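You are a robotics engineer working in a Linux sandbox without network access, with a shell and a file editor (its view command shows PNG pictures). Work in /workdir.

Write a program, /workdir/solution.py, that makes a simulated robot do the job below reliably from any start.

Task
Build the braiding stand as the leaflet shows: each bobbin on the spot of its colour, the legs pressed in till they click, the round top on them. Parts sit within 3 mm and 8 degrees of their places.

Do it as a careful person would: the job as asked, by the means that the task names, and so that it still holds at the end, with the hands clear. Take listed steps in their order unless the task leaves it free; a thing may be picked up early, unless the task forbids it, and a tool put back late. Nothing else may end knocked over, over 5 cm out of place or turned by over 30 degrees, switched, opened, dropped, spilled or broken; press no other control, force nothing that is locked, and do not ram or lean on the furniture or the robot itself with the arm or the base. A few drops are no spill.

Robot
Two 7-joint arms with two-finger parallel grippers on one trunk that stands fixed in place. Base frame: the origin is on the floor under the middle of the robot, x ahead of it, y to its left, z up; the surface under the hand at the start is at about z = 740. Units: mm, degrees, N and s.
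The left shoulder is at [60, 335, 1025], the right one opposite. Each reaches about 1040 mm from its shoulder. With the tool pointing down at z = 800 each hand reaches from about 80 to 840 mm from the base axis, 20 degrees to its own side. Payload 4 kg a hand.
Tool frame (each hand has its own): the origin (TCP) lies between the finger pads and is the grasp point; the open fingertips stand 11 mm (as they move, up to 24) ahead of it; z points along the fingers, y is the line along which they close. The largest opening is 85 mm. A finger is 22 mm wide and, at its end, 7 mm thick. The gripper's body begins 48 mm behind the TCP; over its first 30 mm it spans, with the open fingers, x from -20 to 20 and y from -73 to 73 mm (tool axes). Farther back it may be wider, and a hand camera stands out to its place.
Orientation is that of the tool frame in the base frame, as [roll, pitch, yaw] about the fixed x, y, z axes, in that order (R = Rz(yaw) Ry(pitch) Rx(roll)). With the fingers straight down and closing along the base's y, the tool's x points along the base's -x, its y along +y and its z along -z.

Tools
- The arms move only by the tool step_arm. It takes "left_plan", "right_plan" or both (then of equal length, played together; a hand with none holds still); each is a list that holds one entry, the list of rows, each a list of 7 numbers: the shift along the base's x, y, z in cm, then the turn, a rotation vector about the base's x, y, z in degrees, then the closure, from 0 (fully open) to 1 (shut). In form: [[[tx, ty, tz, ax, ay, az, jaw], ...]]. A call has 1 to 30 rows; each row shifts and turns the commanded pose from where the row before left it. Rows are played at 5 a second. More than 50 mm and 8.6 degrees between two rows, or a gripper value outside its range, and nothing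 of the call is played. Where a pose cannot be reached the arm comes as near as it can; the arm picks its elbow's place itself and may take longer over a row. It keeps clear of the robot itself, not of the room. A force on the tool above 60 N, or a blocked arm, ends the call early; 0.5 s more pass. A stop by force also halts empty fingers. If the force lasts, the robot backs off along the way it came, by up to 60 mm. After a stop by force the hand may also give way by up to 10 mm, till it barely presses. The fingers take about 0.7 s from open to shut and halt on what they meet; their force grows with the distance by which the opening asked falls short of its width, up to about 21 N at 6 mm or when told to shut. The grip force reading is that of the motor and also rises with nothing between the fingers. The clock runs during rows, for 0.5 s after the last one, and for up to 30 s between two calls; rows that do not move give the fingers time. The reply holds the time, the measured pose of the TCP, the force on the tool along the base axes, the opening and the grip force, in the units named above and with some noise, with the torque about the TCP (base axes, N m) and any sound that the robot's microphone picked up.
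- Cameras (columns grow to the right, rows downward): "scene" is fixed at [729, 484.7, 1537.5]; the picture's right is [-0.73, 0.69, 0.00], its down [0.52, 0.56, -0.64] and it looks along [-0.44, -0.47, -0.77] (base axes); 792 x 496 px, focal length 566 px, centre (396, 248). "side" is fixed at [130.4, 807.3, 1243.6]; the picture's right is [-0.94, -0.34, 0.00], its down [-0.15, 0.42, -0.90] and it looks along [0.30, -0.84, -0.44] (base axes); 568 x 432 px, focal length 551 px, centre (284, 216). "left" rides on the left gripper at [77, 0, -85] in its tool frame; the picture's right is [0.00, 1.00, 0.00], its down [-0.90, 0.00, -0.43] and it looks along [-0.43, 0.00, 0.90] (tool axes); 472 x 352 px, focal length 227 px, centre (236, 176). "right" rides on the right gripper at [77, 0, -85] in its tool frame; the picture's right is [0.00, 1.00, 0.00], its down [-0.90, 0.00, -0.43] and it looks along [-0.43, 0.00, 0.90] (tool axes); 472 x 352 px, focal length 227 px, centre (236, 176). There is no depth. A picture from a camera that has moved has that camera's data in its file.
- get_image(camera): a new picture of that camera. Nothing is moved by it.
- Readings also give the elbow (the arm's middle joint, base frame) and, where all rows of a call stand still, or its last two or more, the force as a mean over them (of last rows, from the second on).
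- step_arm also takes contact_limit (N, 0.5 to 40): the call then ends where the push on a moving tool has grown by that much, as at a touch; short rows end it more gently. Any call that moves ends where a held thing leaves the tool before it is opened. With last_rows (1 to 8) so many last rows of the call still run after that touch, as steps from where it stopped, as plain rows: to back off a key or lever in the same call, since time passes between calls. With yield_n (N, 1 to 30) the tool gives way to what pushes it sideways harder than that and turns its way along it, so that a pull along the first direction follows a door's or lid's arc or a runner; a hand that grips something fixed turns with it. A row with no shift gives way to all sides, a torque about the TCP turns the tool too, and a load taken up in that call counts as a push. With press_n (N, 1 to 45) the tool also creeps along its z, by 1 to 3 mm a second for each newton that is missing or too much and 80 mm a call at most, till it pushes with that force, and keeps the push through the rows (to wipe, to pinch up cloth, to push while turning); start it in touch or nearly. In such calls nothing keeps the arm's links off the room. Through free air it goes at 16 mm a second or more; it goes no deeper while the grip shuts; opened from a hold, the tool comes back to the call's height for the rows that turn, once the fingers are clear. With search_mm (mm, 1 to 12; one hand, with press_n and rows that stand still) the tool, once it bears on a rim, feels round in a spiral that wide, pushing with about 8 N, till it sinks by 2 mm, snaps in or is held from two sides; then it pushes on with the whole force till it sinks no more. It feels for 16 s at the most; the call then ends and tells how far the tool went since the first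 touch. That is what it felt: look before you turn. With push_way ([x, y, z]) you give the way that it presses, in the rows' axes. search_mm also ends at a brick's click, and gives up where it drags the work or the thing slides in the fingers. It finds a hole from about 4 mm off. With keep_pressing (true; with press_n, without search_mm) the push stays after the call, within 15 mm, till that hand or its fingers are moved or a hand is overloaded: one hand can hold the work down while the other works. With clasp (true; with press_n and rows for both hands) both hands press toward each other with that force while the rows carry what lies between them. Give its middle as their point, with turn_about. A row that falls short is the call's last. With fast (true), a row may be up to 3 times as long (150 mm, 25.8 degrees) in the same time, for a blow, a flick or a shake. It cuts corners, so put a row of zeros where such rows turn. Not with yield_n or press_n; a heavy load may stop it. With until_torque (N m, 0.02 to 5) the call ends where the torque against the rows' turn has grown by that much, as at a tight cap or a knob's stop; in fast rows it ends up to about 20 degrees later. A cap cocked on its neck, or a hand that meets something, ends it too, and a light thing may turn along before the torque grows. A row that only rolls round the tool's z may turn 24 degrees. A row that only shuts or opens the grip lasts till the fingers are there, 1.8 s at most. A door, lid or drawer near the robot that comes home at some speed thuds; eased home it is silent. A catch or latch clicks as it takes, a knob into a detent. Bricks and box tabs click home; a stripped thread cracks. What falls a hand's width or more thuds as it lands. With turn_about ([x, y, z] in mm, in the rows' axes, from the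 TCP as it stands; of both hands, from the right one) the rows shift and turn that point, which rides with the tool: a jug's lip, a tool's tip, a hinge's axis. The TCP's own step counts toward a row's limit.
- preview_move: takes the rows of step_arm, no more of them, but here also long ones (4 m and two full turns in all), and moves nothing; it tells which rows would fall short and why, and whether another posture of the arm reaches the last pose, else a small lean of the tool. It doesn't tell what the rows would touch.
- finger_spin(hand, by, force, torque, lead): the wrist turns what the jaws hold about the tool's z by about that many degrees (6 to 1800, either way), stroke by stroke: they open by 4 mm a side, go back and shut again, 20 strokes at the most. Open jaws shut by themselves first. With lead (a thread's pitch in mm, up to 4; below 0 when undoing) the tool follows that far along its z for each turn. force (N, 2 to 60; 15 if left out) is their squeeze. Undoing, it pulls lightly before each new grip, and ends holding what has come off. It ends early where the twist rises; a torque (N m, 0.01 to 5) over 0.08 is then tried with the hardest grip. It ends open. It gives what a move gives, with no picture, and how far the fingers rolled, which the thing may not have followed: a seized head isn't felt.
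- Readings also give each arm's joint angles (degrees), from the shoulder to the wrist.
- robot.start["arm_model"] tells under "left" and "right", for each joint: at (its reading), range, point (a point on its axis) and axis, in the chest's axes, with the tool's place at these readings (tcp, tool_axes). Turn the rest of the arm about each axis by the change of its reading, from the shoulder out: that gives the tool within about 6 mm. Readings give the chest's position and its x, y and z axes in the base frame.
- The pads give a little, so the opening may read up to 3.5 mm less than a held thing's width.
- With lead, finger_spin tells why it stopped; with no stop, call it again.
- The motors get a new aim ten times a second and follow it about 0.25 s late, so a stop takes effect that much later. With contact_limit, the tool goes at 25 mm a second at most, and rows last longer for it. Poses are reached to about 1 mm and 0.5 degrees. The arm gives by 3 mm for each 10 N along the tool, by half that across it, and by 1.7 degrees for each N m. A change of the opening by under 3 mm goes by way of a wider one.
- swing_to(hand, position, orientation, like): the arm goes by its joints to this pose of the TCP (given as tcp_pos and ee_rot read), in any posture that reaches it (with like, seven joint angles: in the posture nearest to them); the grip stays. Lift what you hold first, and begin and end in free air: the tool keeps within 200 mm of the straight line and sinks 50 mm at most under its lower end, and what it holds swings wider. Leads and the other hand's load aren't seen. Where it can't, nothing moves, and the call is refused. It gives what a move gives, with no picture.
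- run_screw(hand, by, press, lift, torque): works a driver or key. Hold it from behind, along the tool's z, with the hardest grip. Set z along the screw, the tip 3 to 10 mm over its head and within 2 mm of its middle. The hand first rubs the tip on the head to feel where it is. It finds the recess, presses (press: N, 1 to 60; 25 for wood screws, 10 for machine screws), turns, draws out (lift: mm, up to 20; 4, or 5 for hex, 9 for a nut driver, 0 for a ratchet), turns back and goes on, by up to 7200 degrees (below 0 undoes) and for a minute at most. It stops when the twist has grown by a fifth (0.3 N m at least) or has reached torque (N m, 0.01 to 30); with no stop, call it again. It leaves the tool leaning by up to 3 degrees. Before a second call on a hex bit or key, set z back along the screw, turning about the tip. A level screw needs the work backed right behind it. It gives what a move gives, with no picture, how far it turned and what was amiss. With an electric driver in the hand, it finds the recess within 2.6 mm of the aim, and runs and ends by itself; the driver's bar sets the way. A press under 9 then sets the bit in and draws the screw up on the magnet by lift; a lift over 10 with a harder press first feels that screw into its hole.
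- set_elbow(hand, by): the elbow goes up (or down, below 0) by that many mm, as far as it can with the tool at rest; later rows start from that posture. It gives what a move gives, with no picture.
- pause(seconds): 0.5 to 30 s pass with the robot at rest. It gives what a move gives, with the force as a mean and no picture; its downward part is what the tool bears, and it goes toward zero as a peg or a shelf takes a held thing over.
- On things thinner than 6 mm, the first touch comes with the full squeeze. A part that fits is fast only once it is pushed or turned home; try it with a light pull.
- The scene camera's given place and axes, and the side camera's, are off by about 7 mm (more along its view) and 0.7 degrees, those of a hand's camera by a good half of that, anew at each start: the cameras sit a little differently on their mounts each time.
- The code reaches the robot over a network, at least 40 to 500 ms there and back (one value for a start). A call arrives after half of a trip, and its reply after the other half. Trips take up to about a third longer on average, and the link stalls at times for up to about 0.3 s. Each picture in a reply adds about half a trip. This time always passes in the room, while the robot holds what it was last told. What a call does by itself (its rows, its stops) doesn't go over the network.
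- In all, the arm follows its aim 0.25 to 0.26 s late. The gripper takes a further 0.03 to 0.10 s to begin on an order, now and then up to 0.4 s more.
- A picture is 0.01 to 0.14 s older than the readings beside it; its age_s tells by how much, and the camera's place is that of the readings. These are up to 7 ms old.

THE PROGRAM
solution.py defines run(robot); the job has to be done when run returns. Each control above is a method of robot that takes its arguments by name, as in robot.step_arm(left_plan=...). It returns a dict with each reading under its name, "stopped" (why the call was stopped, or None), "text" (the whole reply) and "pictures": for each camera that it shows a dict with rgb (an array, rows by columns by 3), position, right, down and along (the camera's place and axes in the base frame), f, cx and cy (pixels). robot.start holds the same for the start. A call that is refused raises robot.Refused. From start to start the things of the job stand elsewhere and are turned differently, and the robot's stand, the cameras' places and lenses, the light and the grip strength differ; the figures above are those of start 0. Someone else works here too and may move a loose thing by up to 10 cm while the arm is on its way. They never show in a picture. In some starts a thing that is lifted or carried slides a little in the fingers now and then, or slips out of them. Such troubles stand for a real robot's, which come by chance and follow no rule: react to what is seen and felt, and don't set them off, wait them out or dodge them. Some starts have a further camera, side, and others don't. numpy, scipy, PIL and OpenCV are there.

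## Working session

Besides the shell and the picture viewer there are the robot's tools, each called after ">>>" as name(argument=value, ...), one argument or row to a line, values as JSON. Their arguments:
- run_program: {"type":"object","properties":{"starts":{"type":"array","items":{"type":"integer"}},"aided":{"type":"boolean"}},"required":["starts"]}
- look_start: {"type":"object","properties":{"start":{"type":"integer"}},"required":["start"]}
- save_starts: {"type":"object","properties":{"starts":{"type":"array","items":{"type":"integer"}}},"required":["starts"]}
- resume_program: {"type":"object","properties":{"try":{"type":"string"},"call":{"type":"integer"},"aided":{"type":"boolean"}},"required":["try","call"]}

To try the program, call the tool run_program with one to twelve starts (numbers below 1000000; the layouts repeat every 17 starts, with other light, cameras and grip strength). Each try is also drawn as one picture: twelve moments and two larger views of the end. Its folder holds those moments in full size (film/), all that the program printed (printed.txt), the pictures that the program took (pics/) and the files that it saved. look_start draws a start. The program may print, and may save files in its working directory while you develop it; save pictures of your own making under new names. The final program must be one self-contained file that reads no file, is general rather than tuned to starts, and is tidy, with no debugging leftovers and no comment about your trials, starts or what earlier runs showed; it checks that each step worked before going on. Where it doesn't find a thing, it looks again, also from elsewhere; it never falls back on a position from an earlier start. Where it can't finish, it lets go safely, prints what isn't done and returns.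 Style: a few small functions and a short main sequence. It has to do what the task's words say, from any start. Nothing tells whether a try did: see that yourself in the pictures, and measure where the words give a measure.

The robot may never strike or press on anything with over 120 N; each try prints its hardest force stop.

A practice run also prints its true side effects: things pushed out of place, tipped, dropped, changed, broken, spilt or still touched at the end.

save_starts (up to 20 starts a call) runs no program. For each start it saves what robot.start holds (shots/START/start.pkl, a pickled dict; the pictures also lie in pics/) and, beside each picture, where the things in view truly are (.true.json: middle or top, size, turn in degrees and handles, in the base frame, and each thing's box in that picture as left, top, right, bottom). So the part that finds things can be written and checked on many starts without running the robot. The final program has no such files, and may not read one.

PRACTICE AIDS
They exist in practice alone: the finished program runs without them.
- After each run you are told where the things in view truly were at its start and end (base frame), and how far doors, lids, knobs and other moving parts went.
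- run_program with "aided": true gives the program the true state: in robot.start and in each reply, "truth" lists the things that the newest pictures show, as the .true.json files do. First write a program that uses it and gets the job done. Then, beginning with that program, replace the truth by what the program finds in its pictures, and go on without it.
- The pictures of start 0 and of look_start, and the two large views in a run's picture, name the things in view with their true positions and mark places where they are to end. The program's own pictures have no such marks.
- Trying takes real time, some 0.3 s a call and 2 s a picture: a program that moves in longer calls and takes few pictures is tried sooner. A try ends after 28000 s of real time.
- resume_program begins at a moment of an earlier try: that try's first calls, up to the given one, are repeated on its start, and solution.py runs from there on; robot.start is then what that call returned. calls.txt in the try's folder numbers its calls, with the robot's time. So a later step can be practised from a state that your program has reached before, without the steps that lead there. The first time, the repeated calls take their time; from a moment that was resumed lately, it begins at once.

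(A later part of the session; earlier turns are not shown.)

```bash
cd /workdir && cat mk.sh && wc -l dev/*.py && cat dev/a_geometry.py dev/b_shapes.py
```

```text
#!/bin/bash
cd /workdir; cat dev/[a-h]_*.py > solution.py; [ "$1" = final ] || cat dev/hook.py >> solution.py; python -c "import solution" && wc -l solution.py
   97 dev/a_geometry.py
  113 dev/b_shapes.py
  191 dev/c_vision.py
   10 dev/calls.py
    8 dev/case.py
   34 dev/collect.py
   14 dev/colstat.py
   17 dev/d_hand.py
  149 dev/e_scene.py
  136 dev/f_arm.py
   36 dev/fit0.py
   46 dev/fit1.py
  295 dev/g_job.py
   67 dev/hook.py
   13 dev/mont.py
   29 dev/off.py
    6 dev/shots.py
   17 dev/t_cal.py
   33 dev/t_col.py
   25 dev/t_find.py
   15 dev/t_find2.py
   23 dev/t_find3.py
   30 dev/t_prof.py
   17 dev/t_prof2.py
   28 dev/x_shapes.py
   43 dev/xlib.py
 1492 total
"""Builds the braiding stand: counterweight, four bobbins, four legs, round top.

Units are mm, degrees and N. Poses are 4 x 4 matrices in the base frame. Things are found by
fitting their shapes to the pictures of the hand cameras, which are calibrated on the stand's base.
"""
from dataclasses import dataclass, field
from functools import cached_property, partial
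from itertools import product

import cv2
import numpy as np
from numpy.linalg import inv, norm
from scipy.spatial.transform import Rotation

UP = np.array([0.0, 0.0, 1.0])
TABLE_Z = 740.0


class Trouble(Exception):
    """A step could not be done."""


# ---------------------------------------------------------------- geometry

def unit(v):
    return v / np.maximum(norm(v, axis=-1, keepdims=True), 1e-9)


def pose(at=(0, 0, 0), turn=(0, 0, 0)):
    """The pose with this position and this rotation vector."""
    T = np.eye(4)
    T[:3, :3] = Rotation.from_rotvec(turn, degrees=True).as_matrix()
    T[:3, 3] = at
    return T


def apply(T, points):
    return np.asarray(points) @ T[:3, :3].T + T[:3, 3]


def spun(T, degrees):
    """T turned about its own z."""
    return T @ pose(turn=UP * degrees)


def raised(T, height):
    return pose(UP * height) @ T


def moved(T, shift=(0, 0, 0), turn=(0, 0, 0), about=(0, 0, 0)):
    """T shifted, and turned about one of its own points; both in the base's axes."""
    pivot = apply(T, about)
    return pose(pivot + shift, turn) @ pose(-pivot) @ T


def difference(A, B):
    """The shift and the rotation vector that lead from A to B."""
    turn = Rotation.from_matrix(B[:3, :3] @ A[:3, :3].T).as_rotvec(degrees=True)
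    return B[:3, 3] - A[:3, 3], turn


def pointing(axis, at=(0, 0, 0)):
    """A pose with its z along the axis and its y level."""
    return pose(at, UP * np.degrees(np.arctan2(axis[1], axis[0]))) @ pose(turn=(0, angle(axis, UP), 0))


def heading(T):
    return np.degrees(np.arctan2(T[1, 0], T[0, 0]))


def angle(a, b):
    return np.degrees(np.arccos(np.clip(unit(np.asarray(a)) @ unit(np.asarray(b)), -1, 1)))


def circle(radius, count, height=0.0):
    a = np.linspace(0, 2 * np.pi, count, endpoint=False)
    return np.c_[radius * np.cos(a), radius * np.sin(a), np.full(count, height)]


def grid(*axes):
    return np.stack(np.meshgrid(*axes, indexing="ij"), -1).reshape(-1, len(axes)).astype(float)


def box(low, high, step=1e6):
    """The corners of a box; with a step, points that fill it."""
    return grid(*[np.linspace(a, b, int(np.ceil((b - a) / step)) + 1) for a, b in zip(low, high)])


def draw_heights(canvas, blocks, to_pixels):
    """Paints the hull of each block of points with the height of its top, the highest last."""
    for block in sorted(blocks, key=lambda points: points[:, 2].max()):
        hull = cv2.convexHull(np.clip(to_pixels(block), -3000, 3000).round().astype(np.int32))
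        cv2.fillConvexPoly(canvas, hull, float(block[:, 2].max()))
    return canvas


DOWN = pose(turn=(0, 180, 0))


# ---------------------------------------------------------------- shapes

@dataclass(eq=False)
class Shape:
    """What a thing looks like, in its own frame: origin in the middle of its foot, z up."""
    profile: list = ()      # (height, radius) of a turned thing
    rings: list = ()        # round edges: (x, y, height, radius)
    lines: list = ()        # straight edges: (from, to)
    paint: list = ()        # (colour, points on the surface)
    blocks: list = ()       # sets of points whose hulls hold the thing
    symmetry: float = 360   # it looks the same when turned by this much

    @cached_property
    def hull(self):
        return np.vstack(self.blocks)

    @cached_property
    def middle(self):
        return UP * self.hull[:, 2].max() / 2

    @cached_property
    def fixed_edges(self):
        pieces = [line(a, b) for a, b in self.lines]
        for *centre, radius in self.rings:
            spokes = circle(1, int(np.clip(2 * radius, 14, 72)))
            pieces.append(np.c_[centre + radius * spokes, np.cross(UP, spokes)])
        return np.vstack(pieces)

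    def outline(self, eye):
        """Points on the edges that are seen from the eye, and the edges' directions there."""
        pieces = [self.fixed_edges]
        for (low, radius), (high, upper_radius) in zip(self.profile, self.profile[1:]):
            if radius == upper_radius and high - low > 4 and norm(eye[:2]) > 1.2 * radius:
                aside = np.arccos(radius / norm(eye[:2]))
                for a in np.arctan2(eye[1], eye[0]) + np.array([-aside, aside]):
                    x, y = radius * np.cos(a), radius * np.sin(a)
                    pieces.append(line((x, y, low + 1), (x, y, high - 1)))
        edges = np.vstack(pieces)
        edges = edges[self.shows(edges[:, :3], eye)]
        return edges[:, :3], edges[:, 3:]

    def shows(self, points, eye, room=-0.05):
        """Which of the points the thing doesn't hide itself; with room, by a clear angle."""
        if not self.profile:
            return np.ones(len(points), bool)
        steps = np.geomspace(1.5, 60, 18)
        ray = points[:, None] + unit(eye - points)[:, None] * steps[:, None]
        radius = np.interp(ray[..., 2], *np.transpose(self.profile), left=-9, right=-9)
        return (np.hypot(ray[..., 0], ray[..., 1]) > radius + room * np.minimum(steps, 4)).all(1)


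def line(a, b):
    """Points along a straight edge, with its direction."""
    way = np.subtract(b, a, dtype=float)
    points = np.linspace(a, b, int(np.clip(norm(way) / 3, 2, 32)))
    return np.c_[points, np.tile(unit(way), (len(points), 1))]


def rectangle(low, high):
    """The edges of a rectangle that has two of them along y."""
    corners = [low, (low[0], high[1], low[2]), high, (high[0], low[1], high[2])]
    return list(zip(corners, corners[1:] + corners[:1]))


def skin(radius, *heights):
    return np.vstack([circle(radius, 16, height) for height in heights])


def rims(*rings):
    return [(0, 0, height, radius) for height, radius in rings]


def bobbin_shape(colour):
    half = [(0, 16), (2, 18), (7, 18), (9, 15.8)]
    profile = half + [(38 - height, radius) for height, radius in half[::-1]]
    return Shape(profile=profile, rings=rims(*profile, (0, 5.8), (38, 5.8)),
                 paint=[(colour, skin(15.8, 12, 17, 21, 26))], blocks=[skin(18, 0, 38)], symmetry=0)


WEIGHT = Shape(profile=[(0, 12.7), (1.3, 14), (28, 14), (31, 4.5), (36, 4.5), (38, 8), (47, 8), (48, 7)],
               rings=rims((1.3, 14), (28, 14), (38, 8), (48, 7.2)),
               paint=[("yellow", np.vstack([skin(14, 4, 13, 22), skin(8, 42)]))],
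               blocks=[skin(14, 0, 30), skin(8, 30, 48)], symmetry=0)
LEG = Shape(profile=[(0, 6), (14, 6), (14.01, 9), (193, 9), (194, 8), (194.01, 5), (199, 5), (204, 2.8)],
            rings=rims((14, 9), (193, 9), (194, 5), (204, 2.8)),
            paint=[("yellow", skin(9, 17, 21)), ("wood", skin(9, 60, 120, 180))],
            blocks=[skin(9, low, low + 34) for low in range(0, 204, 34)], symmetry=0)

BASE_TOP, PEG_TOP = 20, 42
SPOTS = {"red": (-70, 0), "green": (0, 70), "yellow": (70, 0), "blue": (0, -70)}
HOLES = list(product((-42, 42), repeat=2))
BASE = Shape(rings=[(*at, BASE_TOP, 21.5) for at in SPOTS.values()]
             + [(*at, BASE_TOP, 6.8) for at in HOLES] + rims((BASE_TOP, 15.3)),
             paint=[(colour, circle(14, 8, BASE_TOP) + (*at, 0)) for colour, at in SPOTS.items()],
             blocks=[box((-95, -95, 0), (95, 95, BASE_TOP))]
             + [skin(4, BASE_TOP, PEG_TOP) + (*at, 0) for at in SPOTS.values()])
TOP = Shape(profile=[(0, 75), (18, 75)],
            rings=rims((0, 75), (18, 74.5), (18, 22.8)) + [(*at, 18, 3) for at in HOLES],
            paint=[("wood", np.vstack([circle(35, 8, 18), circle(68, 16, 18)]))],
            blocks=[skin(76, 0, 18)], symmetry=90)

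MAT_TOP = 12
RACK = [(x, y, 18) for y in (200, 260) for x in (20, 90)]
BOARD = Shape(lines=rectangle((-151, -356, MAT_TOP), (151, 356, MAT_TOP))
              + rectangle((0, 175, 32), (110, 285, 32)),
              paint=[("mat", grid([-140, -60, 140], np.linspace(-345, 345, 10), [MAT_TOP]))],
              blocks=[box((-155, -360, 0), (155, 360, MAT_TOP)), box((0, 175, 0), (110, 285, 32))]
              + [box((-10, y - 6, 0), (140, y + 6, 24)) for y in (-293, -197)])
LEAFLET = Shape(lines=rectangle((0, -210, 0), (135, 210, 265)),
                paint=[("white", grid([3], np.linspace(-200, 200, 20), [6]))],
                blocks=[box((0.51 * low, -210, low), (195, 210, low + 19)) for low in range(0, 265, 19)])
```

```bash
cd /workdir && cat dev/c_vision.py dev/d_hand.py dev/e_scene.py
```

```text
# ---------------------------------------------------------------- pictures

COLOURS = {"red": ((-25, 18), (0.5, 1)), "yellow": ((30, 65), (0.5, 1)), "green": ((75, 165), (0.3, 1)),
           "blue": ((212, 270), (0.3, 1)), "wood": ((22, 75), (0.1, 0.5)), "mat": ((160, 225), (0.07, 0.4)),
           "white": ((-60, 300), (0, 0.17))}       # ranges of hue and saturation


@dataclass
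class Lens:
    """A camera's errors: where it sits in its given frame, and its colour cast."""
    mount: np.ndarray = field(default_factory=pose)
    cast: np.ndarray = field(default_factory=lambda: np.ones(3))


class View:
    """A hand camera's picture; hand holds the blocks of the hand that took it."""

    def __init__(self, picture, lens, hand):
        self.rgb = picture["rgb"].astype(np.float32)
        self.image = cv2.GaussianBlur(self.rgb, (0, 0), 0.7)
        self.focus, self.centre = picture["f"], np.array([picture["cx"], picture["cy"]]) - 0.5
        axes = Rotation.from_matrix(np.transpose([picture[k] for k in ("right", "down", "along")]))
        self.given = pose(picture["position"], axes.as_rotvec(degrees=True))
        self.lens, self.hand = lens, hand
        self.prepare([])

    def prepare(self, blocks):
        """Sorts the pixels by colour, and notes up to which height the hand or the blocks hide things."""
        blank = np.zeros(self.image.shape[:2], np.float32)
        cover = draw_heights(blank.copy(), blocks, self.project)
        cover[draw_heights(blank, self.hand, self.project) > 0] = np.inf
        self.cover = cv2.dilate(cover, np.ones((3, 3)))
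        hue, saturation, _ = cv2.split(cv2.cvtColor(np.float32(self.rgb / self.lens.cast), cv2.COLOR_RGB2HSV))
        hue = (hue + 60) % 360 - 60
        self.coloured = {name: (hue >= h0) & (hue < h1) & (saturation >= s0) & (saturation <= s1)
                         for name, ((h0, h1), (s0, s1)) in COLOURS.items()}

    @cached_property
    def edge_distance(self):
        """For eight directions, each pixel's distance from the nearest edge of that direction."""
        slopes = [cv2.Sobel(32 * np.sqrt(self.image), -1, *order) for order in ((1, 0), (0, 1))]
        strongest = np.hypot(*slopes).argmax(2)[..., None]
        dx, dy = [np.take_along_axis(slope, strongest, 2)[..., 0] for slope in slopes]
        edge = cv2.Canny(np.int16(dx), np.int16(dy), 30, 55, L2gradient=True) > 0
        way = np.arctan2(dy, dx) * 8 / np.pi
        return np.array([cv2.distanceTransform(np.uint8(~edge | (abs((way - k + 4) % 8 - 4) > 1)),
                                               cv2.DIST_L2, 3) for k in range(8)])

    @property
    def eye(self):
        return apply(self.given, self.lens.mount[:3, 3])

    def project(self, points):
        camera = self.given @ self.lens.mount
        local = (points - camera[:3, 3]) @ camera[:3, :3]
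        return self.focus * local[..., :2] / np.maximum(local[..., 2:], 1.0) + self.centre

    def pixels(self, points):
        """Rows and columns of the points, and which of them are in sight."""
        u, v = np.moveaxis(self.project(points).round().astype(int), -1, 0)
        rows, columns = self.cover.shape
        inside = (u > 2) & (u < columns - 3) & (v > 2) & (v < rows - 3)
        at = v * inside, u * inside
        return at, inside & (points[..., 2] > self.cover[at] - 4)

    def across(self, points, directions):
        """Unit vectors in the picture that are square to these edges."""
        along = unit(self.project(points + 0.1 * directions) - self.project(points))
        return along[:, ::-1] * (1, -1)


def match_edges(view, shape, T, reach):
    """For the shape's edge points: the point, the picture's edge within reach (px), its normal."""
    points, directions = shape.outline(apply(inv(T), view.eye))
    seen = view.pixels(apply(T, points))[1]
    points, directions = points[seen], directions[seen]
    if not len(points):
        return points, np.zeros((0, 2)), np.zeros((0, 2))
    start = view.project(apply(T, points))
    normal = view.across(apply(T, points), directions @ T[:3, :3].T)
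    steps = np.arange(-reach - 1.25, reach + 1.3, 0.5)
    strips = (start[:, None] + steps[:, None] * normal[:, None]).astype(np.float32)
    colours = cv2.remap(view.image, strips, None, cv2.INTER_CUBIC, borderMode=cv2.BORDER_REPLICATE)
    contrast = norm(colours[:, 3:] - colours[:, :-3], axis=2)
    before, here, after = contrast[:, :-2], contrast[:, 1:-1], contrast[:, 2:]
    offsets = steps[1:-4] + 0.75
    merit = here * (here >= np.maximum(np.maximum(before, after), 7)) * np.exp(-(offsets / reach) ** 2)
    best = np.arange(len(points)), merit.argmax(1)
    fine = 0.25 * (before - after)[best] / np.minimum((before + after - 2 * here)[best], -1e-3)
    found = merit[best] > 0
    return points[found], (start + (offsets[best[1]] + fine)[:, None] * normal)[found], normal[found]


def misses(views, matches, T):
    """How far (px) the shape's edges at pose T are from the edges matched to them."""
    return np.concatenate([((view.project(apply(T, points)) - edge) * normal).sum(1)
                           for view, (points, edge, normal) in zip(views, matches)])


def solve(residuals, count, scale):
    """Robust least squares for parameters that are each expected to lie within about 1."""
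    x = np.zeros(count)
    for _ in range(6):
        r = residuals(x)
        J = np.transpose([residuals(x + step) - r for step in 1e-3 * np.eye(count)]) / 1e-3
        weighted = J.T / (1 + (r / scale) ** 2) / (1.5 + scale) ** 2
        x -= np.linalg.solve(weighted @ J + np.eye(count), weighted @ r + x)
    return x


def fit(shape, T, views, spread, axes=np.eye(3), reaches=(4, 2.5, 1.5)):
    """The pose near T that suits the pictures best.

    spread tells how far it may shift (mm) along and turn (degrees) about each of the axes.
    """
    def varied(x):
        step = x * spread
        return moved(T, axes @ step[:3], axes @ step[3:], shape.middle)

    best = T
    for reach in reaches:
        matches = [match_edges(view, shape, best, reach) for view in views]
        best = varied(solve(lambda x: misses(views, matches, varied(x)), 6, reach / 3))
    return best


def calibrate(lens, views, bases):
    """Sets the lens's mount so that all views show one base; gives that base's pose."""
    first = bases[0]

    def varied(x):
        step = x * (4, 4, 4, 0.5, 0.5, 0.5, 8, 8, 8, 0.3, 0.3, 2)
        lens.mount = pose(step[:3], step[3:6])
        return moved(first, step[6:9], step[9:])

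    for reach in (2.5, 2, 1.5):
        matches = [match_edges(view, BASE, base, reach) for view, base in zip(views, bases)]
        bases = [varied(solve(lambda x: misses(views, matches, varied(x)), 12, reach / 3))] * len(views)
    return bases[0]


def colour_cast(views, base):
    """The camera's tint, from the red, green and blue spots, which add up to a known near-grey."""
    total = sum(np.median(np.vstack([view.image[view.pixels(apply(base, points))[0]] for view in views]), 0)
                for colour, points in BASE.paint if colour != "yellow") / (1.05, 1, 1.08)
    return total / total.mean()


def likeness(shape, T, views, shifts=np.zeros((1, 3)), slack=0.0):
    """For each shift of T, how well the pictures show the shape's edges and paint there: 0 to 1."""
    edges, paint = np.zeros((2, 2, len(shifts)))
    for view in views:
        eye = apply(inv(T), view.eye)
        points, directions = (array[::2 if slack else 1] for array in shape.outline(eye))
        normal = view.across(apply(T, points), directions @ T[:3, :3].T)
        way = np.round(np.arctan2(normal[:, 1], normal[:, 0]) * 8 / np.pi).astype(int) % 8
        at, seen = view.pixels(apply(T, points) + shifts[:, None])
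        tolerance = 1 + (slack + 0.6) * view.focus / norm(eye - shape.middle)
        near = np.clip(1.5 - view.edge_distance[(way, *at)] / tolerance, 0, 1)
        edges += (near * seen).sum(1), seen.sum(1)
        for colour, points in shape.paint:
            at, seen = view.pixels(apply(T, points[shape.shows(points, eye, 0.35)]) + shifts[:, None])
            paint += (view.coloured[colour][at] & seen).sum(1), seen.sum(1)
    return edges[0] / (edges[1] + 10) * np.sqrt((paint[0] + 0.5) / (paint[1] + 1))


def search(shape, views, guesses, extent, step, spread, axes=np.eye(3)):
    """The best pose within the extent (mm along the axes) of any of the guesses, and its likeness."""
    shifts = box(np.negative(extent), extent, step) @ axes.T
    scores = [likeness(shape, T, views, shifts, step / 2) for T in guesses]
    ranked = sorted(zip(scores, guesses), key=lambda pair: -pair[0].max())
    fits = [fit(shape, moved(T, shifts[score.argmax()]), views, spread, axes) for score, T in ranked[:5]]
    return max(((T, likeness(shape, T, views)[0]) for T in fits), key=lambda pair: pair[1])


def patches(colour, views, count=6):
    """The places just over the table at which the pictures agree best on this colour."""
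    places = box((150, -650, TABLE_Z + 28), (850, 650, TABLE_Z + 28), 5)
    votes, voters = np.zeros((2, len(places)))
    for view in views:
        at, seen = view.pixels(places)
        votes += seen * np.sqrt(cv2.blur(np.float32(view.coloured[colour]), (11, 11)).clip(0)[at])
        voters += seen
    votes /= voters + 1
    found = []
    while len(found) < count and votes.max() > 0.05:
        found.append(places[votes.argmax()])
        votes[norm(places - found[-1], axis=1) < 30] = 0
    return found


# ---------------------------------------------------------------- the hand and the arm

def hand_boxes(width):
    """The boxes (low and high corner, tool frame) that hold a hand opened this wide."""
    tip = np.interp(width, (0, 36, 51, 70, 85), (24, 22, 20, 16, 11))
    finger = [((-11, 0, tip - 14), (11, 9, tip)), ((-11, 0, tip - 37), (11, 13, tip - 14)),
              ((-18, 0, -48), (18, 32, tip - 37))]
    fingers = [np.sort(np.add(corners, (0, width / 2, 0)) * (1, side, 1), 0)
               for corners in finger for side in (1, -1)]
    return fingers + [((-20, -70, -90), (20, 70, -48)), ((-56, -20, -125), (100, 20, -80)),
                      ((-45, -48, -175), (82, 48, -122)), ((-40, -40, -360), (40, 40, -88))]


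def hand_points(width):
    return np.vstack([box(low, high, 14 if low[2] > -50 else 21) for low, high in hand_boxes(width)])


# ---------------------------------------------------------------- what stands where

FLAT, FREE = (8, 8, 3, 0.1, 0.1, 3), (6, 6, 5, 8, 8, 8)     # how far a fit may move a thing
SEEN = 0.30                                                 # the least likeness of a thing that is there


@dataclass
class Kind:
    """How a part is handled."""
    width: float            # between the pads
    entry: float            # how far it goes into or onto its place
    heights: tuple          # at which the pads may hold it
    leans: tuple            # of the tool against the part's axis
    offsets: tuple = (0,)   # of the pads' middle from that axis

    def grasps(self):
        """The tool's poses in the part's frame, each with a cost."""
        for height, lean, offset, depth in product(self.heights, self.leans, self.offsets, (10, 16, 24)):
            if depth < 24 or lean > 30:
                yield (pose((0, offset, height), (0, lean, 0)) @ DOWN @ pose(UP * -depth),
                       (depth - 10) / 4 + abs(height - self.heights[0]) / 6 + abs(lean) / 10)


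LEANS = (0, 15, -15, 25, -25, 35, -35, 45, -45, 55, -55)


@dataclass(eq=False)
class Thing:
    name: str
    shape: Shape
    kind: Kind = None
    pose: np.ndarray = None     # None while it isn't known
    seat: np.ndarray = None     # where it is to end, in the frame of the stand's base
    done: bool = False


class Relief:
    """The heights of what stands on the table."""

    def __init__(self, blocks, floor=TABLE_Z):
        self.heights = {0: draw_heights(np.full((1000, 700), floor, np.float32), blocks, self.cells)}

    @staticmethod
    def cells(points):
        return np.clip((points[..., :2] + (300, 1000)) / 2, 0, (699, 999))

    def under(self, points, margin=0):
        """The greatest height within the margin of each point."""
        if margin not in self.heights:
            disc = cv2.getStructuringElement(cv2.MORPH_ELLIPSE, (margin + 1, margin + 1))
            self.heights[margin] = cv2.dilate(self.heights[0], disc)
        column, row = np.moveaxis(self.cells(points).round().astype(int), -1, 0)
        return self.heights[margin][row, column]

    def overlap(self, poses, body, margin):
        """How deep the body's points reach into the relief at each of the poses."""
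        points = body @ poses[:, :3, :3].transpose(0, 2, 1) + poses[:, None, :3, 3]
        return (self.under(points, margin) - points[..., 2]).max(1)


class Scene:
    def __init__(self):
        self.base, self.board = Thing("base", BASE), Thing("board", BOARD)
        self.leaflet = Thing("leaflet", LEAFLET)
        self.weight = Thing("counterweight", WEIGHT, Kind(28, 8, (24, 20), LEANS), seat=pose(UP * 12))
        self.bobbins = [Thing(f"{colour} bobbin", bobbin_shape(colour), Kind(36, 22, (16, 19, 22), LEANS),
                              seat=pose((*at, BASE_TOP))) for colour, at in SPOTS.items()]
        self.legs = [Thing(f"leg {n}", LEG, Kind(18, 14, (172,), (0, 15, -15, 25, 45, 55)))
                     for n in range(1, 5)]
        self.top = Thing("round top", TOP, Kind(55, 10, (14,), (0, 12, -12), (47.5, -47.5)),
                         seat=pose(UP * 200))
        self.parts = [self.weight, *self.bobbins, *self.legs, self.top]
        self.things = [self.base, self.board, self.leaflet, self.top, *self.legs, *self.bobbins, self.weight]

    def blocks(self, *without):
        return [apply(thing.pose, block) for thing in self.things
                if thing.pose is not None and thing not in without for block in thing.shape.blocks]

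    def relief(self, *without):
        """As long as the tall things aren't known, they are taken to stand everywhere."""
        known = all(thing.pose is not None for thing in (self.leaflet, self.board))
        return Relief(self.blocks(*without), TABLE_Z if known else TABLE_Z + 275)

    def move(self, thing, T):
        """Notes where a thing is; what has been built goes with the base."""
        thing.pose = T
        for part in self.parts:
            if part.done and thing is self.base:
                part.pose = T @ part.seat

    def prepare(self, views, thing):
        blocks = self.blocks(thing, self.board)
        for view in views:
            view.prepare(blocks)

    def confirm(self, thing, views, extent=(9, 9, 3), spread=None):
        """Looks for a thing where it was thought to be, and tells whether it is there."""
        self.prepare(views, thing)
        turns = range(-45, 45, 3) if thing is self.top else [0]
        T, score = search(thing.shape, views, [spun(thing.pose, turn) for turn in turns],
                          extent, 3, spread or (FREE if thing in self.parts else FLAT))
        if score > SEEN:
            self.move(thing, T)
        return score > SEEN

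    def find(self, thing, views, sure=SEEN):
        """Looks for a thing wherever it may be, and tells whether it was found."""
        self.prepare(views, thing)
        for guesses, extent, step in self.hunches(thing, views):
            if guesses:
                T, score = search(thing.shape, views, guesses, (*extent, 0), step,
                                  FREE if thing in self.parts else FLAT)
                if score > sure:
                    self.move(thing, T)
                    return True
        return False

    def hunches(self, thing, views):
        """Poses at which to seek a thing, the likeliest kind first; how far round them; in which steps."""
        if thing is self.base:
            yield [pose((*place[:2], TABLE_Z + MAT_TOP), UP * turn) @ pose((70, 0, 0))
                   for place in patches("red", views) for turn in range(0, 360, 9)], (12, 12), 6
        elif thing is self.board:
            yield [spun(raised(self.base.pose, -MAT_TOP), turn) for turn in range(-35, 36, 5)], (140, 140), 12
        elif thing is self.leaflet:
            yield [pose((680, 0, TABLE_Z), UP * turn) for turn in range(-35, 36, 5)], (220, 300), 16
        elif thing is self.top:
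            yield [raised(self.board.pose, height) for height in (24, MAT_TOP)], (160, 360), 9
            yield [self.base.pose @ thing.seat], (20, 20), 4
        else:
            holes = [self.board.pose @ pose(hole) for hole in RACK if thing in self.legs]
            yield holes, (4, 4), 4
            seat = [] if thing.seat is None else [self.base.pose @ thing.seat]
            yield seat + self.rests(thing.shape, views), (12, 12), 4

    def rests(self, shape, views):
        """The ways in which a small part can stand or lie where its colour shows."""
        colour, painted = shape.paint[0]
        radius, height = shape.hull[:, 0].max(), painted[:, 2].mean()
        ground = Relief(self.blocks(*self.parts, self.leaflet))
        poses = []
        for place in patches(colour, views):
            for level in np.unique(ground.under(place + circle(15, 6))):
                poses.append(pose((*place[:2], level)))
                poses += [pointing(way, (*place[:2], level + radius) - height * way)
                          for way in circle(1, 72 if shape is LEG else 18)]
        return poses
```

```bash
cd /workdir && cat dev/f_arm.py dev/g_job.py
```

```text
# ---------------------------------------------------------------- moving an arm

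def posture(side, poses):
    """The wrist's distance from the shoulder, its bend and its roll, with the elbow up."""
    y, z, at = np.moveaxis(poses[..., :3, 1:], -1, 0)
    span = at - 310 * z - (60, 335 * side, 1025)
    reach, way = norm(span, axis=-1, keepdims=True), unit(span)
    along = (421 ** 2 - 314 ** 2 + reach ** 2) / (2 * reach)
    elbow = along * way + np.sqrt(np.maximum(421 ** 2 - along ** 2, 0)) * unit(UP - way[..., 2:] * way)
    forearm = unit(span - elbow)
    hinge = np.cross(forearm, z)
    roll = np.arctan2((np.cross(y, hinge) * z).sum(-1), -(y * hinge).sum(-1))
    return reach[..., 0], np.degrees(np.arccos((forearm * z).sum(-1))), np.degrees(roll)


def strain(side, poses):
    """0 for an easy posture, more toward the arm's limits, infinite beyond them."""
    reach, bend, roll = posture(side, poses)
    used = np.array([(reach - 640) / 80, (360 - reach) / 90, (bend - 95) / 17, (50 - bend) / 32,
                     (abs(roll) - 110) / 45]).clip(0)
    return np.where(used.max(0) < 1, 2 * (used ** 2).sum(0), np.inf)


def between(A, B, twist=0.0, step=40):
    """Even steps from A to B, which roll the tool the way round that comes nearest to twist."""
    swing = unit(np.cross(A[:3, 2], B[:3, 2])) * angle(A[:3, 2], B[:3, 2])
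    roll = heading(inv(moved(A, turn=swing)) @ B)
    roll += 360 * round((twist - roll) / 360)
    shift = B[:3, 3] - A[:3, 3]
    count = int(max(norm(shift) / step, np.hypot(norm(swing), roll) / step * 5)) + 1
    return np.array([moved(spun(A, t * roll), t * shift, t * swing) for t in np.linspace(0, 1, count + 1)])


class Arm:
    def __init__(self, robot, name, scene):
        self.robot, self.name, self.scene = robot, name, scene
        self.side = 1 if name == "left" else -1
        self.reading, self.lens = robot.start, Lens()
        self.opening = 85
        self.load = None                    # the part in the hand
        self.grip = self.grasped = None     # its pose in the tool frame: as last seen, as grasped

    def read(self, name):
        return self.reading[f"{self.name}_{name}"]

    @property
    def pose(self):
        turn = Rotation.from_euler("xyz", self.read("ee_rot"), degrees=True)
        return pose(self.read("tcp_pos"), turn.as_rotvec(degrees=True))

    def rows(self, path):
        steps = [difference(A, B) for A, B in zip(path, path[1:])]
        return [[*(shift / 10).tolist(), *turn.tolist(), 1 - self.opening / 85] for shift, turn in steps]

    def play(self, path, **options):
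        """Moves along the path, and tells whether a touch ended the move."""
        rows = self.rows([*path, path[-1]])
        for first in range(0, len(rows), 30):
            self.send(rows[first:first + 30], **options)
            if self.load and self.read("gripper_width") < self.load.kind.width - 6:
                self.lose()
            if self.reading["stopped"] and not options:
                raise Trouble(self.reading["stopped"])
            if self.reading["stopped"]:
                return True
        return False

    def send(self, rows, **options):
        self.reading = self.robot.step_arm(**{f"{self.name}_plan": [rows]}, **options)
        if self.load and "left the tool" in self.reading["text"]:
            self.lose()

    def lose(self):
        part, self.load = self.load, None
        part.pose = self.pose @ self.grip
        raise Trouble(f"the {part.name} slipped out of the fingers")

    def go(self, T, **options):
        return self.play(between(self.pose, T), **options)

    def set_opening(self, width):
        self.opening = min(width, 85)
        self.send(self.rows([self.pose] * 5))

    def body(self):
        """Points of the hand and of what it holds, in the tool frame."""
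        points = hand_points(self.read("gripper_width"))
        return np.vstack([points, apply(self.grip, self.load.shape.hull)]) if self.load else points

    def route(self, goal):
        """Paths up, across and down to the goal: the lowest that is clear of all things."""
        start, relief, body = self.pose, self.scene.relief(self.load), self.body()
        roll = self.side * self.read("joint angles")[6]
        path = between(start, goal, posture(self.side, goal)[2] - roll, step=12)
        t = np.linspace(0, 1, len(path))
        aside = np.sin(np.pi * t)[:, None] * unit(np.cross(UP, goal[:3, 3] - start[:3, 3]))
        routes = []
        for bow in (0, 70, -70, 140, -140):
            across = path.copy()
            across[:, :3, 3] += bow * aside
            needed = across[:, 2, 3] + relief.overlap(across, body, 14) + 18
            for level in range(760, 1500, 10):
                across[:, 2, 3] = (1 - t) * max(start[2, 3], level) + t * max(goal[2, 3], level)
                if (across[:, 2, 3] > needed).all():
                    break
            too_far = max(posture(self.side, across)[0].max() - 700, 0)
            routes.append((across[:, 2, 3].mean() + abs(bow) / 3 + 10 * too_far, across))
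        across = min(routes, key=lambda route: route[0])[1]
        return [between(start, across[0]), [*across[:-1:3], across[-1]], between(across[-1], goal)]

    def travel(self, goal):
        for path in self.route(goal):
            if np.abs(path[-1] - path[0]).max() > 0.01:
                self.play([self.pose, *path[1:]])

    def can_reach(self, goal):
        path = np.vstack(self.route(goal))
        path = path[np.linspace(0, len(path) - 1, min(len(path), 30)).round().astype(int)]
        return "short" not in self.robot.preview_move(**{f"{self.name}_plan": [self.rows(path)]})["text"]

    def aimed(self, target, distance, way, roll):
        """The pose, with the tool along way and this roll, whose camera sees the target from that far."""
        T = pointing(way)
        for _ in range(3):
            T[:3, 3] = target - T[:3, :3] @ (distance * np.array([-0.2, 0, 0.98]) + (77, 0, -85))
            T = spun(T, roll - posture(self.side, T)[2])
        return T

    def look(self):
        picture = self.robot.get_image(camera=self.name)["pictures"][self.name]
        if self.load:
            self.load.pose = self.pose @ self.grip
        boxes = hand_boxes(self.read("gripper_width"))[:7]
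        return View(picture, self.lens, [apply(self.pose, box(*corners)) for corners in boxes])


# ---------------------------------------------------------------- looking about

def call_on(arm, arms):
    """Parks the other arm, so that this one has the table to itself."""
    for other in arms:
        place = pose((330, 500 * other.side, 1100)) @ DOWN
        if other is not arm and norm(other.pose[:3, 3] - place[:3, 3]) > 10:
            roll = np.clip(other.side * other.read("joint angles")[6], -110, 110)
            other.travel(spun(place, roll - posture(other.side, place)[2]))


def view_from(arm, target, distance, lean, roll):
    """A picture of the target, with the tool leaning forward and inward as given, clear of all things."""
    way = (lean[0], -arm.side * lean[1], -1)
    T = arm.aimed(target, distance, way, roll * np.sign(arm.side * arm.read("joint angles")[6]))
    arm.travel(raised(T, max(0, arm.scene.relief(arm.load).overlap(T[None], arm.body(), 20)[0] + 20)))
    return arm.look()


def sweep(arm):
    """Pictures of this arm's half of the table."""
    return [view_from(arm, np.array([x, y * arm.side, TABLE_Z]), 420, (x / 3000, 0), 110)
            for x, y in ((330, 380), (620, 380), (620, 90), (330, 90))]


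def circle_round(arm, target, distance):
    """Pictures of one place from several sides."""
    return [view_from(arm, target, distance, lean, roll)
            for lean, roll in (((0.1, 0.45), 130), ((0.4, 0), 75), ((0, 0.1), 15), ((0.25, -0.15), 130))]


def set_up(arm):
    """Finds the base and calibrates the arm's camera on it; gives the pictures taken."""
    scene, base = arm.scene, arm.scene.base
    for _ in range(3):
        views = sweep(arm)
        if any(scene.find(base, [view], sure=0.45) for view in views[::-1]):
            close = circle_round(arm, base.pose[:3, 3], 350)
            scene.prepare(close, base)
            found = [search(BASE, [view], [base.pose], (18, 18, 0), 6, FLAT)[0] for view in close]
            base.pose = calibrate(arm.lens, close, found)
            if min(likeness(BASE, base.pose, [view])[0] for view in close) > 0.55:
                arm.lens.cast = colour_cast(close, base.pose)
                return views + close
    raise Trouble(f"the {arm.name} camera doesn't find the base")


def locate(thing, arms, views=()):
    """Finds a thing in these pictures, else from near where it last was, else anywhere on the table."""
    scene = arms[0].scene
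    if views and scene.find(thing, views):
        return
    last = scene.base.pose if thing.pose is None else thing.pose
    order = sorted(arms, key=lambda arm: (not arm.load, -arm.side * last[1, 3]))
    call_on(order[0], arms)
    views = circle_round(order[0], np.array([*last[:2, 3], TABLE_Z]), 340)
    for arm in order:
        if scene.find(thing, views):
            return
        call_on(arm, arms)
        views += sweep(arm)
    if not scene.find(thing, views):
        raise Trouble(f"the {thing.name} is nowhere to be seen")


def survey(arms):
    scene, views = arms[0].scene, []
    for arm in arms:
        call_on(arm, arms)
        views += set_up(arm)
    for thing in scene.things[1:]:
        locate(thing, arms, views)


# ---------------------------------------------------------------- choosing a grasp

def settled(part):
    """The part's pose with its y level; one that is nearly upright is taken as upright."""
    height = part.kind.heights[0]
    axis = part.pose[:3, 2] if angle(part.pose[:3, 2], UP) > 10 else UP
    return pointing(axis, apply(part.pose, UP * height) - height * axis)


def turns(T, step):
    return np.array([spun(T, degrees) for degrees in range(0, 360, step or 15)])


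def effort(arm, poses, relief, body):
    """What each pose costs in strain, tilt and closeness to things; infinite where it won't do."""
    lifted = raised(poses, 70)
    tilt = np.degrees(np.arccos(-poses[:, 2, 2].clip(-1, 1)))
    cost = np.maximum(strain(arm.side, poses), strain(arm.side, lifted)) + (tilt / 40) ** 2
    cost += abs(posture(arm.side, poses)[2] - arm.side * arm.read("joint angles")[6]) / 400
    cost[(tilt > 60) | (abs(poses[:, 2, 1]) > 0.15)] = np.inf
    for margin, price in ((4, np.inf), (8, 2), (16, 1)):
        open_ = np.isfinite(cost)
        cost[open_] += np.where(relief.overlap(poses[open_], body, margin) > -1.5, price, 0)
    return cost


def easiest(arm, poses, costs):
    """The cheapest of the poses that the arm can really reach, or None."""
    return next((poses[k] for k in np.argsort(costs)[:3]
                 if np.isfinite(costs[k]) and arm.can_reach(poses[k])), None)


def choose_grasp(part, goal, arms):
    """An arm and a pose from which it can bring the part to the goal."""
    relief, plans = arms[0].scene.relief(part), []
    body = np.vstack([hand_points(part.kind.width + SPARE), hand_points(part.kind.width)])
    for arm, (grasp, cost) in product(arms, part.kind.grasps()):
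        ends = [turns(T, 0) @ grasp for T in (settled(part), goal)]
        costs = [effort(arm, poses, relief, body) for poses in ends]
        plans.append((cost + costs[0].min() + costs[1].min(), arm, ends, costs))
    for cost, arm, ends, costs in sorted(plans, key=lambda plan: plan[0])[:8]:
        if np.isfinite(cost):
            call_on(arm, arms)
            start, end = map(partial(easiest, arm), ends, costs)
            if start is not None and end is not None:
                return arm, start
    return None, None


# ---------------------------------------------------------------- handling a part

SPARE = 14      # the fingers open this much wider than a part


def pick(arm, part, grasp):
    """Takes the part, after measuring it anew from two close places."""
    arm.set_opening(part.kind.width + SPARE)
    relief, body, grip = arm.scene.relief(), arm.body(), inv(grasp) @ settled(part)
    aside = np.array([raised(grasp, 70) @ pose((0, y, 0)) for y in (-70, 70)])
    lifts = np.maximum(relief.overlap(aside, body, 14) + 20, 0)
    best = np.argmin(lifts + posture(arm.side, aside)[0] / 4)
    arm.travel(raised(aside[best], lifts[best]))
    views = [arm.look()]
    if arm.scene.confirm(part, views):
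        arm.travel(raised(grasp, 50))
        views.append(arm.look())
    if not arm.scene.confirm(part, views):
        raise Trouble(f"the {part.name} isn't where it was")
    planned, grasp = grasp, settled(part) @ inv(grip)
    if norm(difference(planned, grasp)[1]) > 15:
        raise Trouble(f"the {part.name} doesn't lie as it seemed to")
    arm.go(raised(grasp, 40))
    if arm.go(grasp, contact_limit=4):
        raise Trouble(f"the hand met something on its way to the {part.name}")
    grip = inv(arm.pose) @ (part.pose if part.shape is TOP else settled(part))
    arm.set_opening(0)
    if abs(arm.read("gripper_width") - part.kind.width) > 5.5:
        raise Trouble(f"the fingers didn't close on the {part.name}")
    arm.load, arm.grip, arm.grasped = part, grip, grip
    arm.go(raised(arm.pose, 45))
    check_grip(arm)


def check_grip(arm):
    """Measures how the part sits in the fingers; gives the picture.

    One picture tells little of the distance, so that stays as grasped unless the part has slid.
    """
    part, view, tool = arm.load, arm.look(), arm.pose
    arm.scene.prepare([view], part)
    held = tool @ arm.grasped
    if part.shape is TOP:
        axes, spread = tool[:3, :3], (3, 2, 3, 2, 4, 4)
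        guesses = [spun(held, turn) for turn in range(-45, 45, 3)]
    else:
        ray = unit(apply(held, part.shape.middle) - view.eye)
        axes, spread = np.transpose([np.cross(tool[:3, 1], ray), tool[:3, 1], ray]), (2, 2, 0.3, 1, 2, 1)
        guesses = [tool @ pose(turn=(0, turn, 0)) @ arm.grasped for turn in range(-24, 25, 2)]
    T, score = search(part.shape, [view], [held], (2, 2, 0), 2, spread, axes)
    slid, slid_score = search(part.shape, [view], guesses, (8, 0, 14), 2, (3, 2, 3, 1, 3, 1), tool[:3, :3])
    if slid_score > score + 0.12:
        T, score, arm.grasped = slid, slid_score, inv(tool) @ slid
    if score < SEEN:
        raise Trouble(f"the {part.name} isn't seen in the fingers")
    part.pose, arm.grip = T, inv(tool) @ T
    return view


def over(arm, goal, height):
    """The tool's pose, with the least turn, that holds the part this high over the goal."""
    part, step = arm.pose @ arm.grip, arm.load.shape.symmetry or 0.01
    return raised(spun(goal, step * round(heading(inv(goal) @ part) / step)), height) @ inv(arm.grip)


def carry(arm, goal, height):
    """Brings the part over the goal, turned so that the hand has room there."""
    part = arm.load
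    poses = turns(goal, part.shape.symmetry) @ inv(arm.grip)
    body = hand_points(part.kind.width + SPARE)
    end = easiest(arm, poses, effort(arm, poses, arm.scene.relief(part), body))
    if end is None:
        raise Trouble(f"there is no room for the hand at the place of the {part.name}")
    if part.shape is TOP:
        end = end @ pose((0, 4.5 * arm.grip[1, 3], 0))
    arm.travel(raised(end, height))


def insert(arm, arms):
    """Brings the held part into its place, steering by the pictures; tells whether it went home."""
    part, base = arm.load, arm.scene.base
    entry = part.kind.entry
    carry(arm, base.pose @ part.seat, entry + 40)
    if not arm.scene.confirm(base, [check_grip(arm)]):
        locate(base, arms)
        return False
    arm.travel(over(arm, base.pose @ part.seat, entry + 25))
    for share in (1, 0.8, 0.6, 0.6):
        shift, turn = difference(arm.pose, over(arm, base.pose @ part.seat, entry + 5))
        if arm.go(moved(arm.pose, share * shift, share * turn), contact_limit=4):
            return False
        views = [check_grip(arm)]
        if part.shape is not TOP:
            arm.scene.prepare(views, base)
            arm.scene.move(base, fit(BASE, base.pose, views, (2, 2, 1, 0.1, 0.1, 1)))
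        off = apply(inv(base.pose @ part.seat), part.pose[:3, 3])
        if norm(off[:2]) < 0.9 and angle(part.pose[:3, 2], UP) < 2:
            break
    goal = base.pose @ part.seat
    arm.go(raised(arm.pose, -off[2] - 6), contact_limit=9)
    if short_of(arm, goal) > 3:
        arm.play([arm.pose] * 2, press_n=8, search_mm=4, push_way=[0, 0, -1])
    return short_of(arm, goal) < 3 and (part.shape is not LEG or "snap" in arm.reading["text"])


def short_of(arm, goal):
    return (arm.pose @ arm.grip)[2, 3] - goal[2, 3]


def let_go(arm):
    part, arm.load = arm.load, None
    part.pose = arm.pose @ arm.grip
    arm.set_opening(part.kind.width + SPARE)
    arm.go(raised(arm.pose, 65))


def in_place(part, scene):
    off = inv(scene.base.pose @ part.seat) @ part.pose
    return norm(off[:3, 3]) < 3 and angle(off[:3, 2], UP) < 8


def install(part, arms):
    scene = arms[0].scene
    for _ in range(5):
        try:
            arm, grasp = choose_grasp(part, scene.base.pose @ part.seat, arms)
            if not arm:
                raise Trouble(f"no hand can bring the {part.name} to its place")
            pick(arm, part, grasp)
            any(insert(arm, arms) for _ in range(4))
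            let_go(arm)
            views = [arm.look()]
            scene.confirm(scene.base, views, (3, 3, 0))
            if not (scene.confirm(part, views, (3, 3, 0), (3, 3, 0.3, 3, 3, 3)) and in_place(part, scene)):
                raise Trouble(f"the {part.name} doesn't seem to be in its place")
        except Trouble as trouble:
            print(trouble)
            if any(arm.load for arm in arms):
                raise
            for arm in arms:
                if arm.opening == 0:
                    arm.set_opening(part.kind.width + SPARE)
            locate(part, arms)
        if in_place(part, scene):
            part.done = True
            return
    raise Trouble(f"the {part.name} couldn't be put in its place")


def share_out_holes(scene):
    """The leg nearest to the base goes to the farthest hole, so that none is carried over another."""
    way = np.mean([leg.pose[:3, 3] for leg in scene.legs], 0) - scene.base.pose[:3, 3]
    scene.legs.sort(key=lambda leg: leg.pose[:3, 3] @ way)
    seats = sorted((pose((*hole, 6)) for hole in HOLES), key=lambda seat: (scene.base.pose @ seat)[:3, 3] @ way)
    for leg, seat in zip(scene.legs, seats):
        leg.seat = seat


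def run(robot):
    scene = Scene()
    arms = [Arm(robot, name, scene) for name in ("right", "left")]
    try:
        survey(arms)
        share_out_holes(scene)
        for part in [scene.weight, *scene.bobbins, *scene.legs, scene.top]:
            install(part, arms)
    except Trouble as trouble:
        print(trouble)
    call_on(None, arms)
    print("not done:", [part.name for part in scene.parts if not part.done])
```

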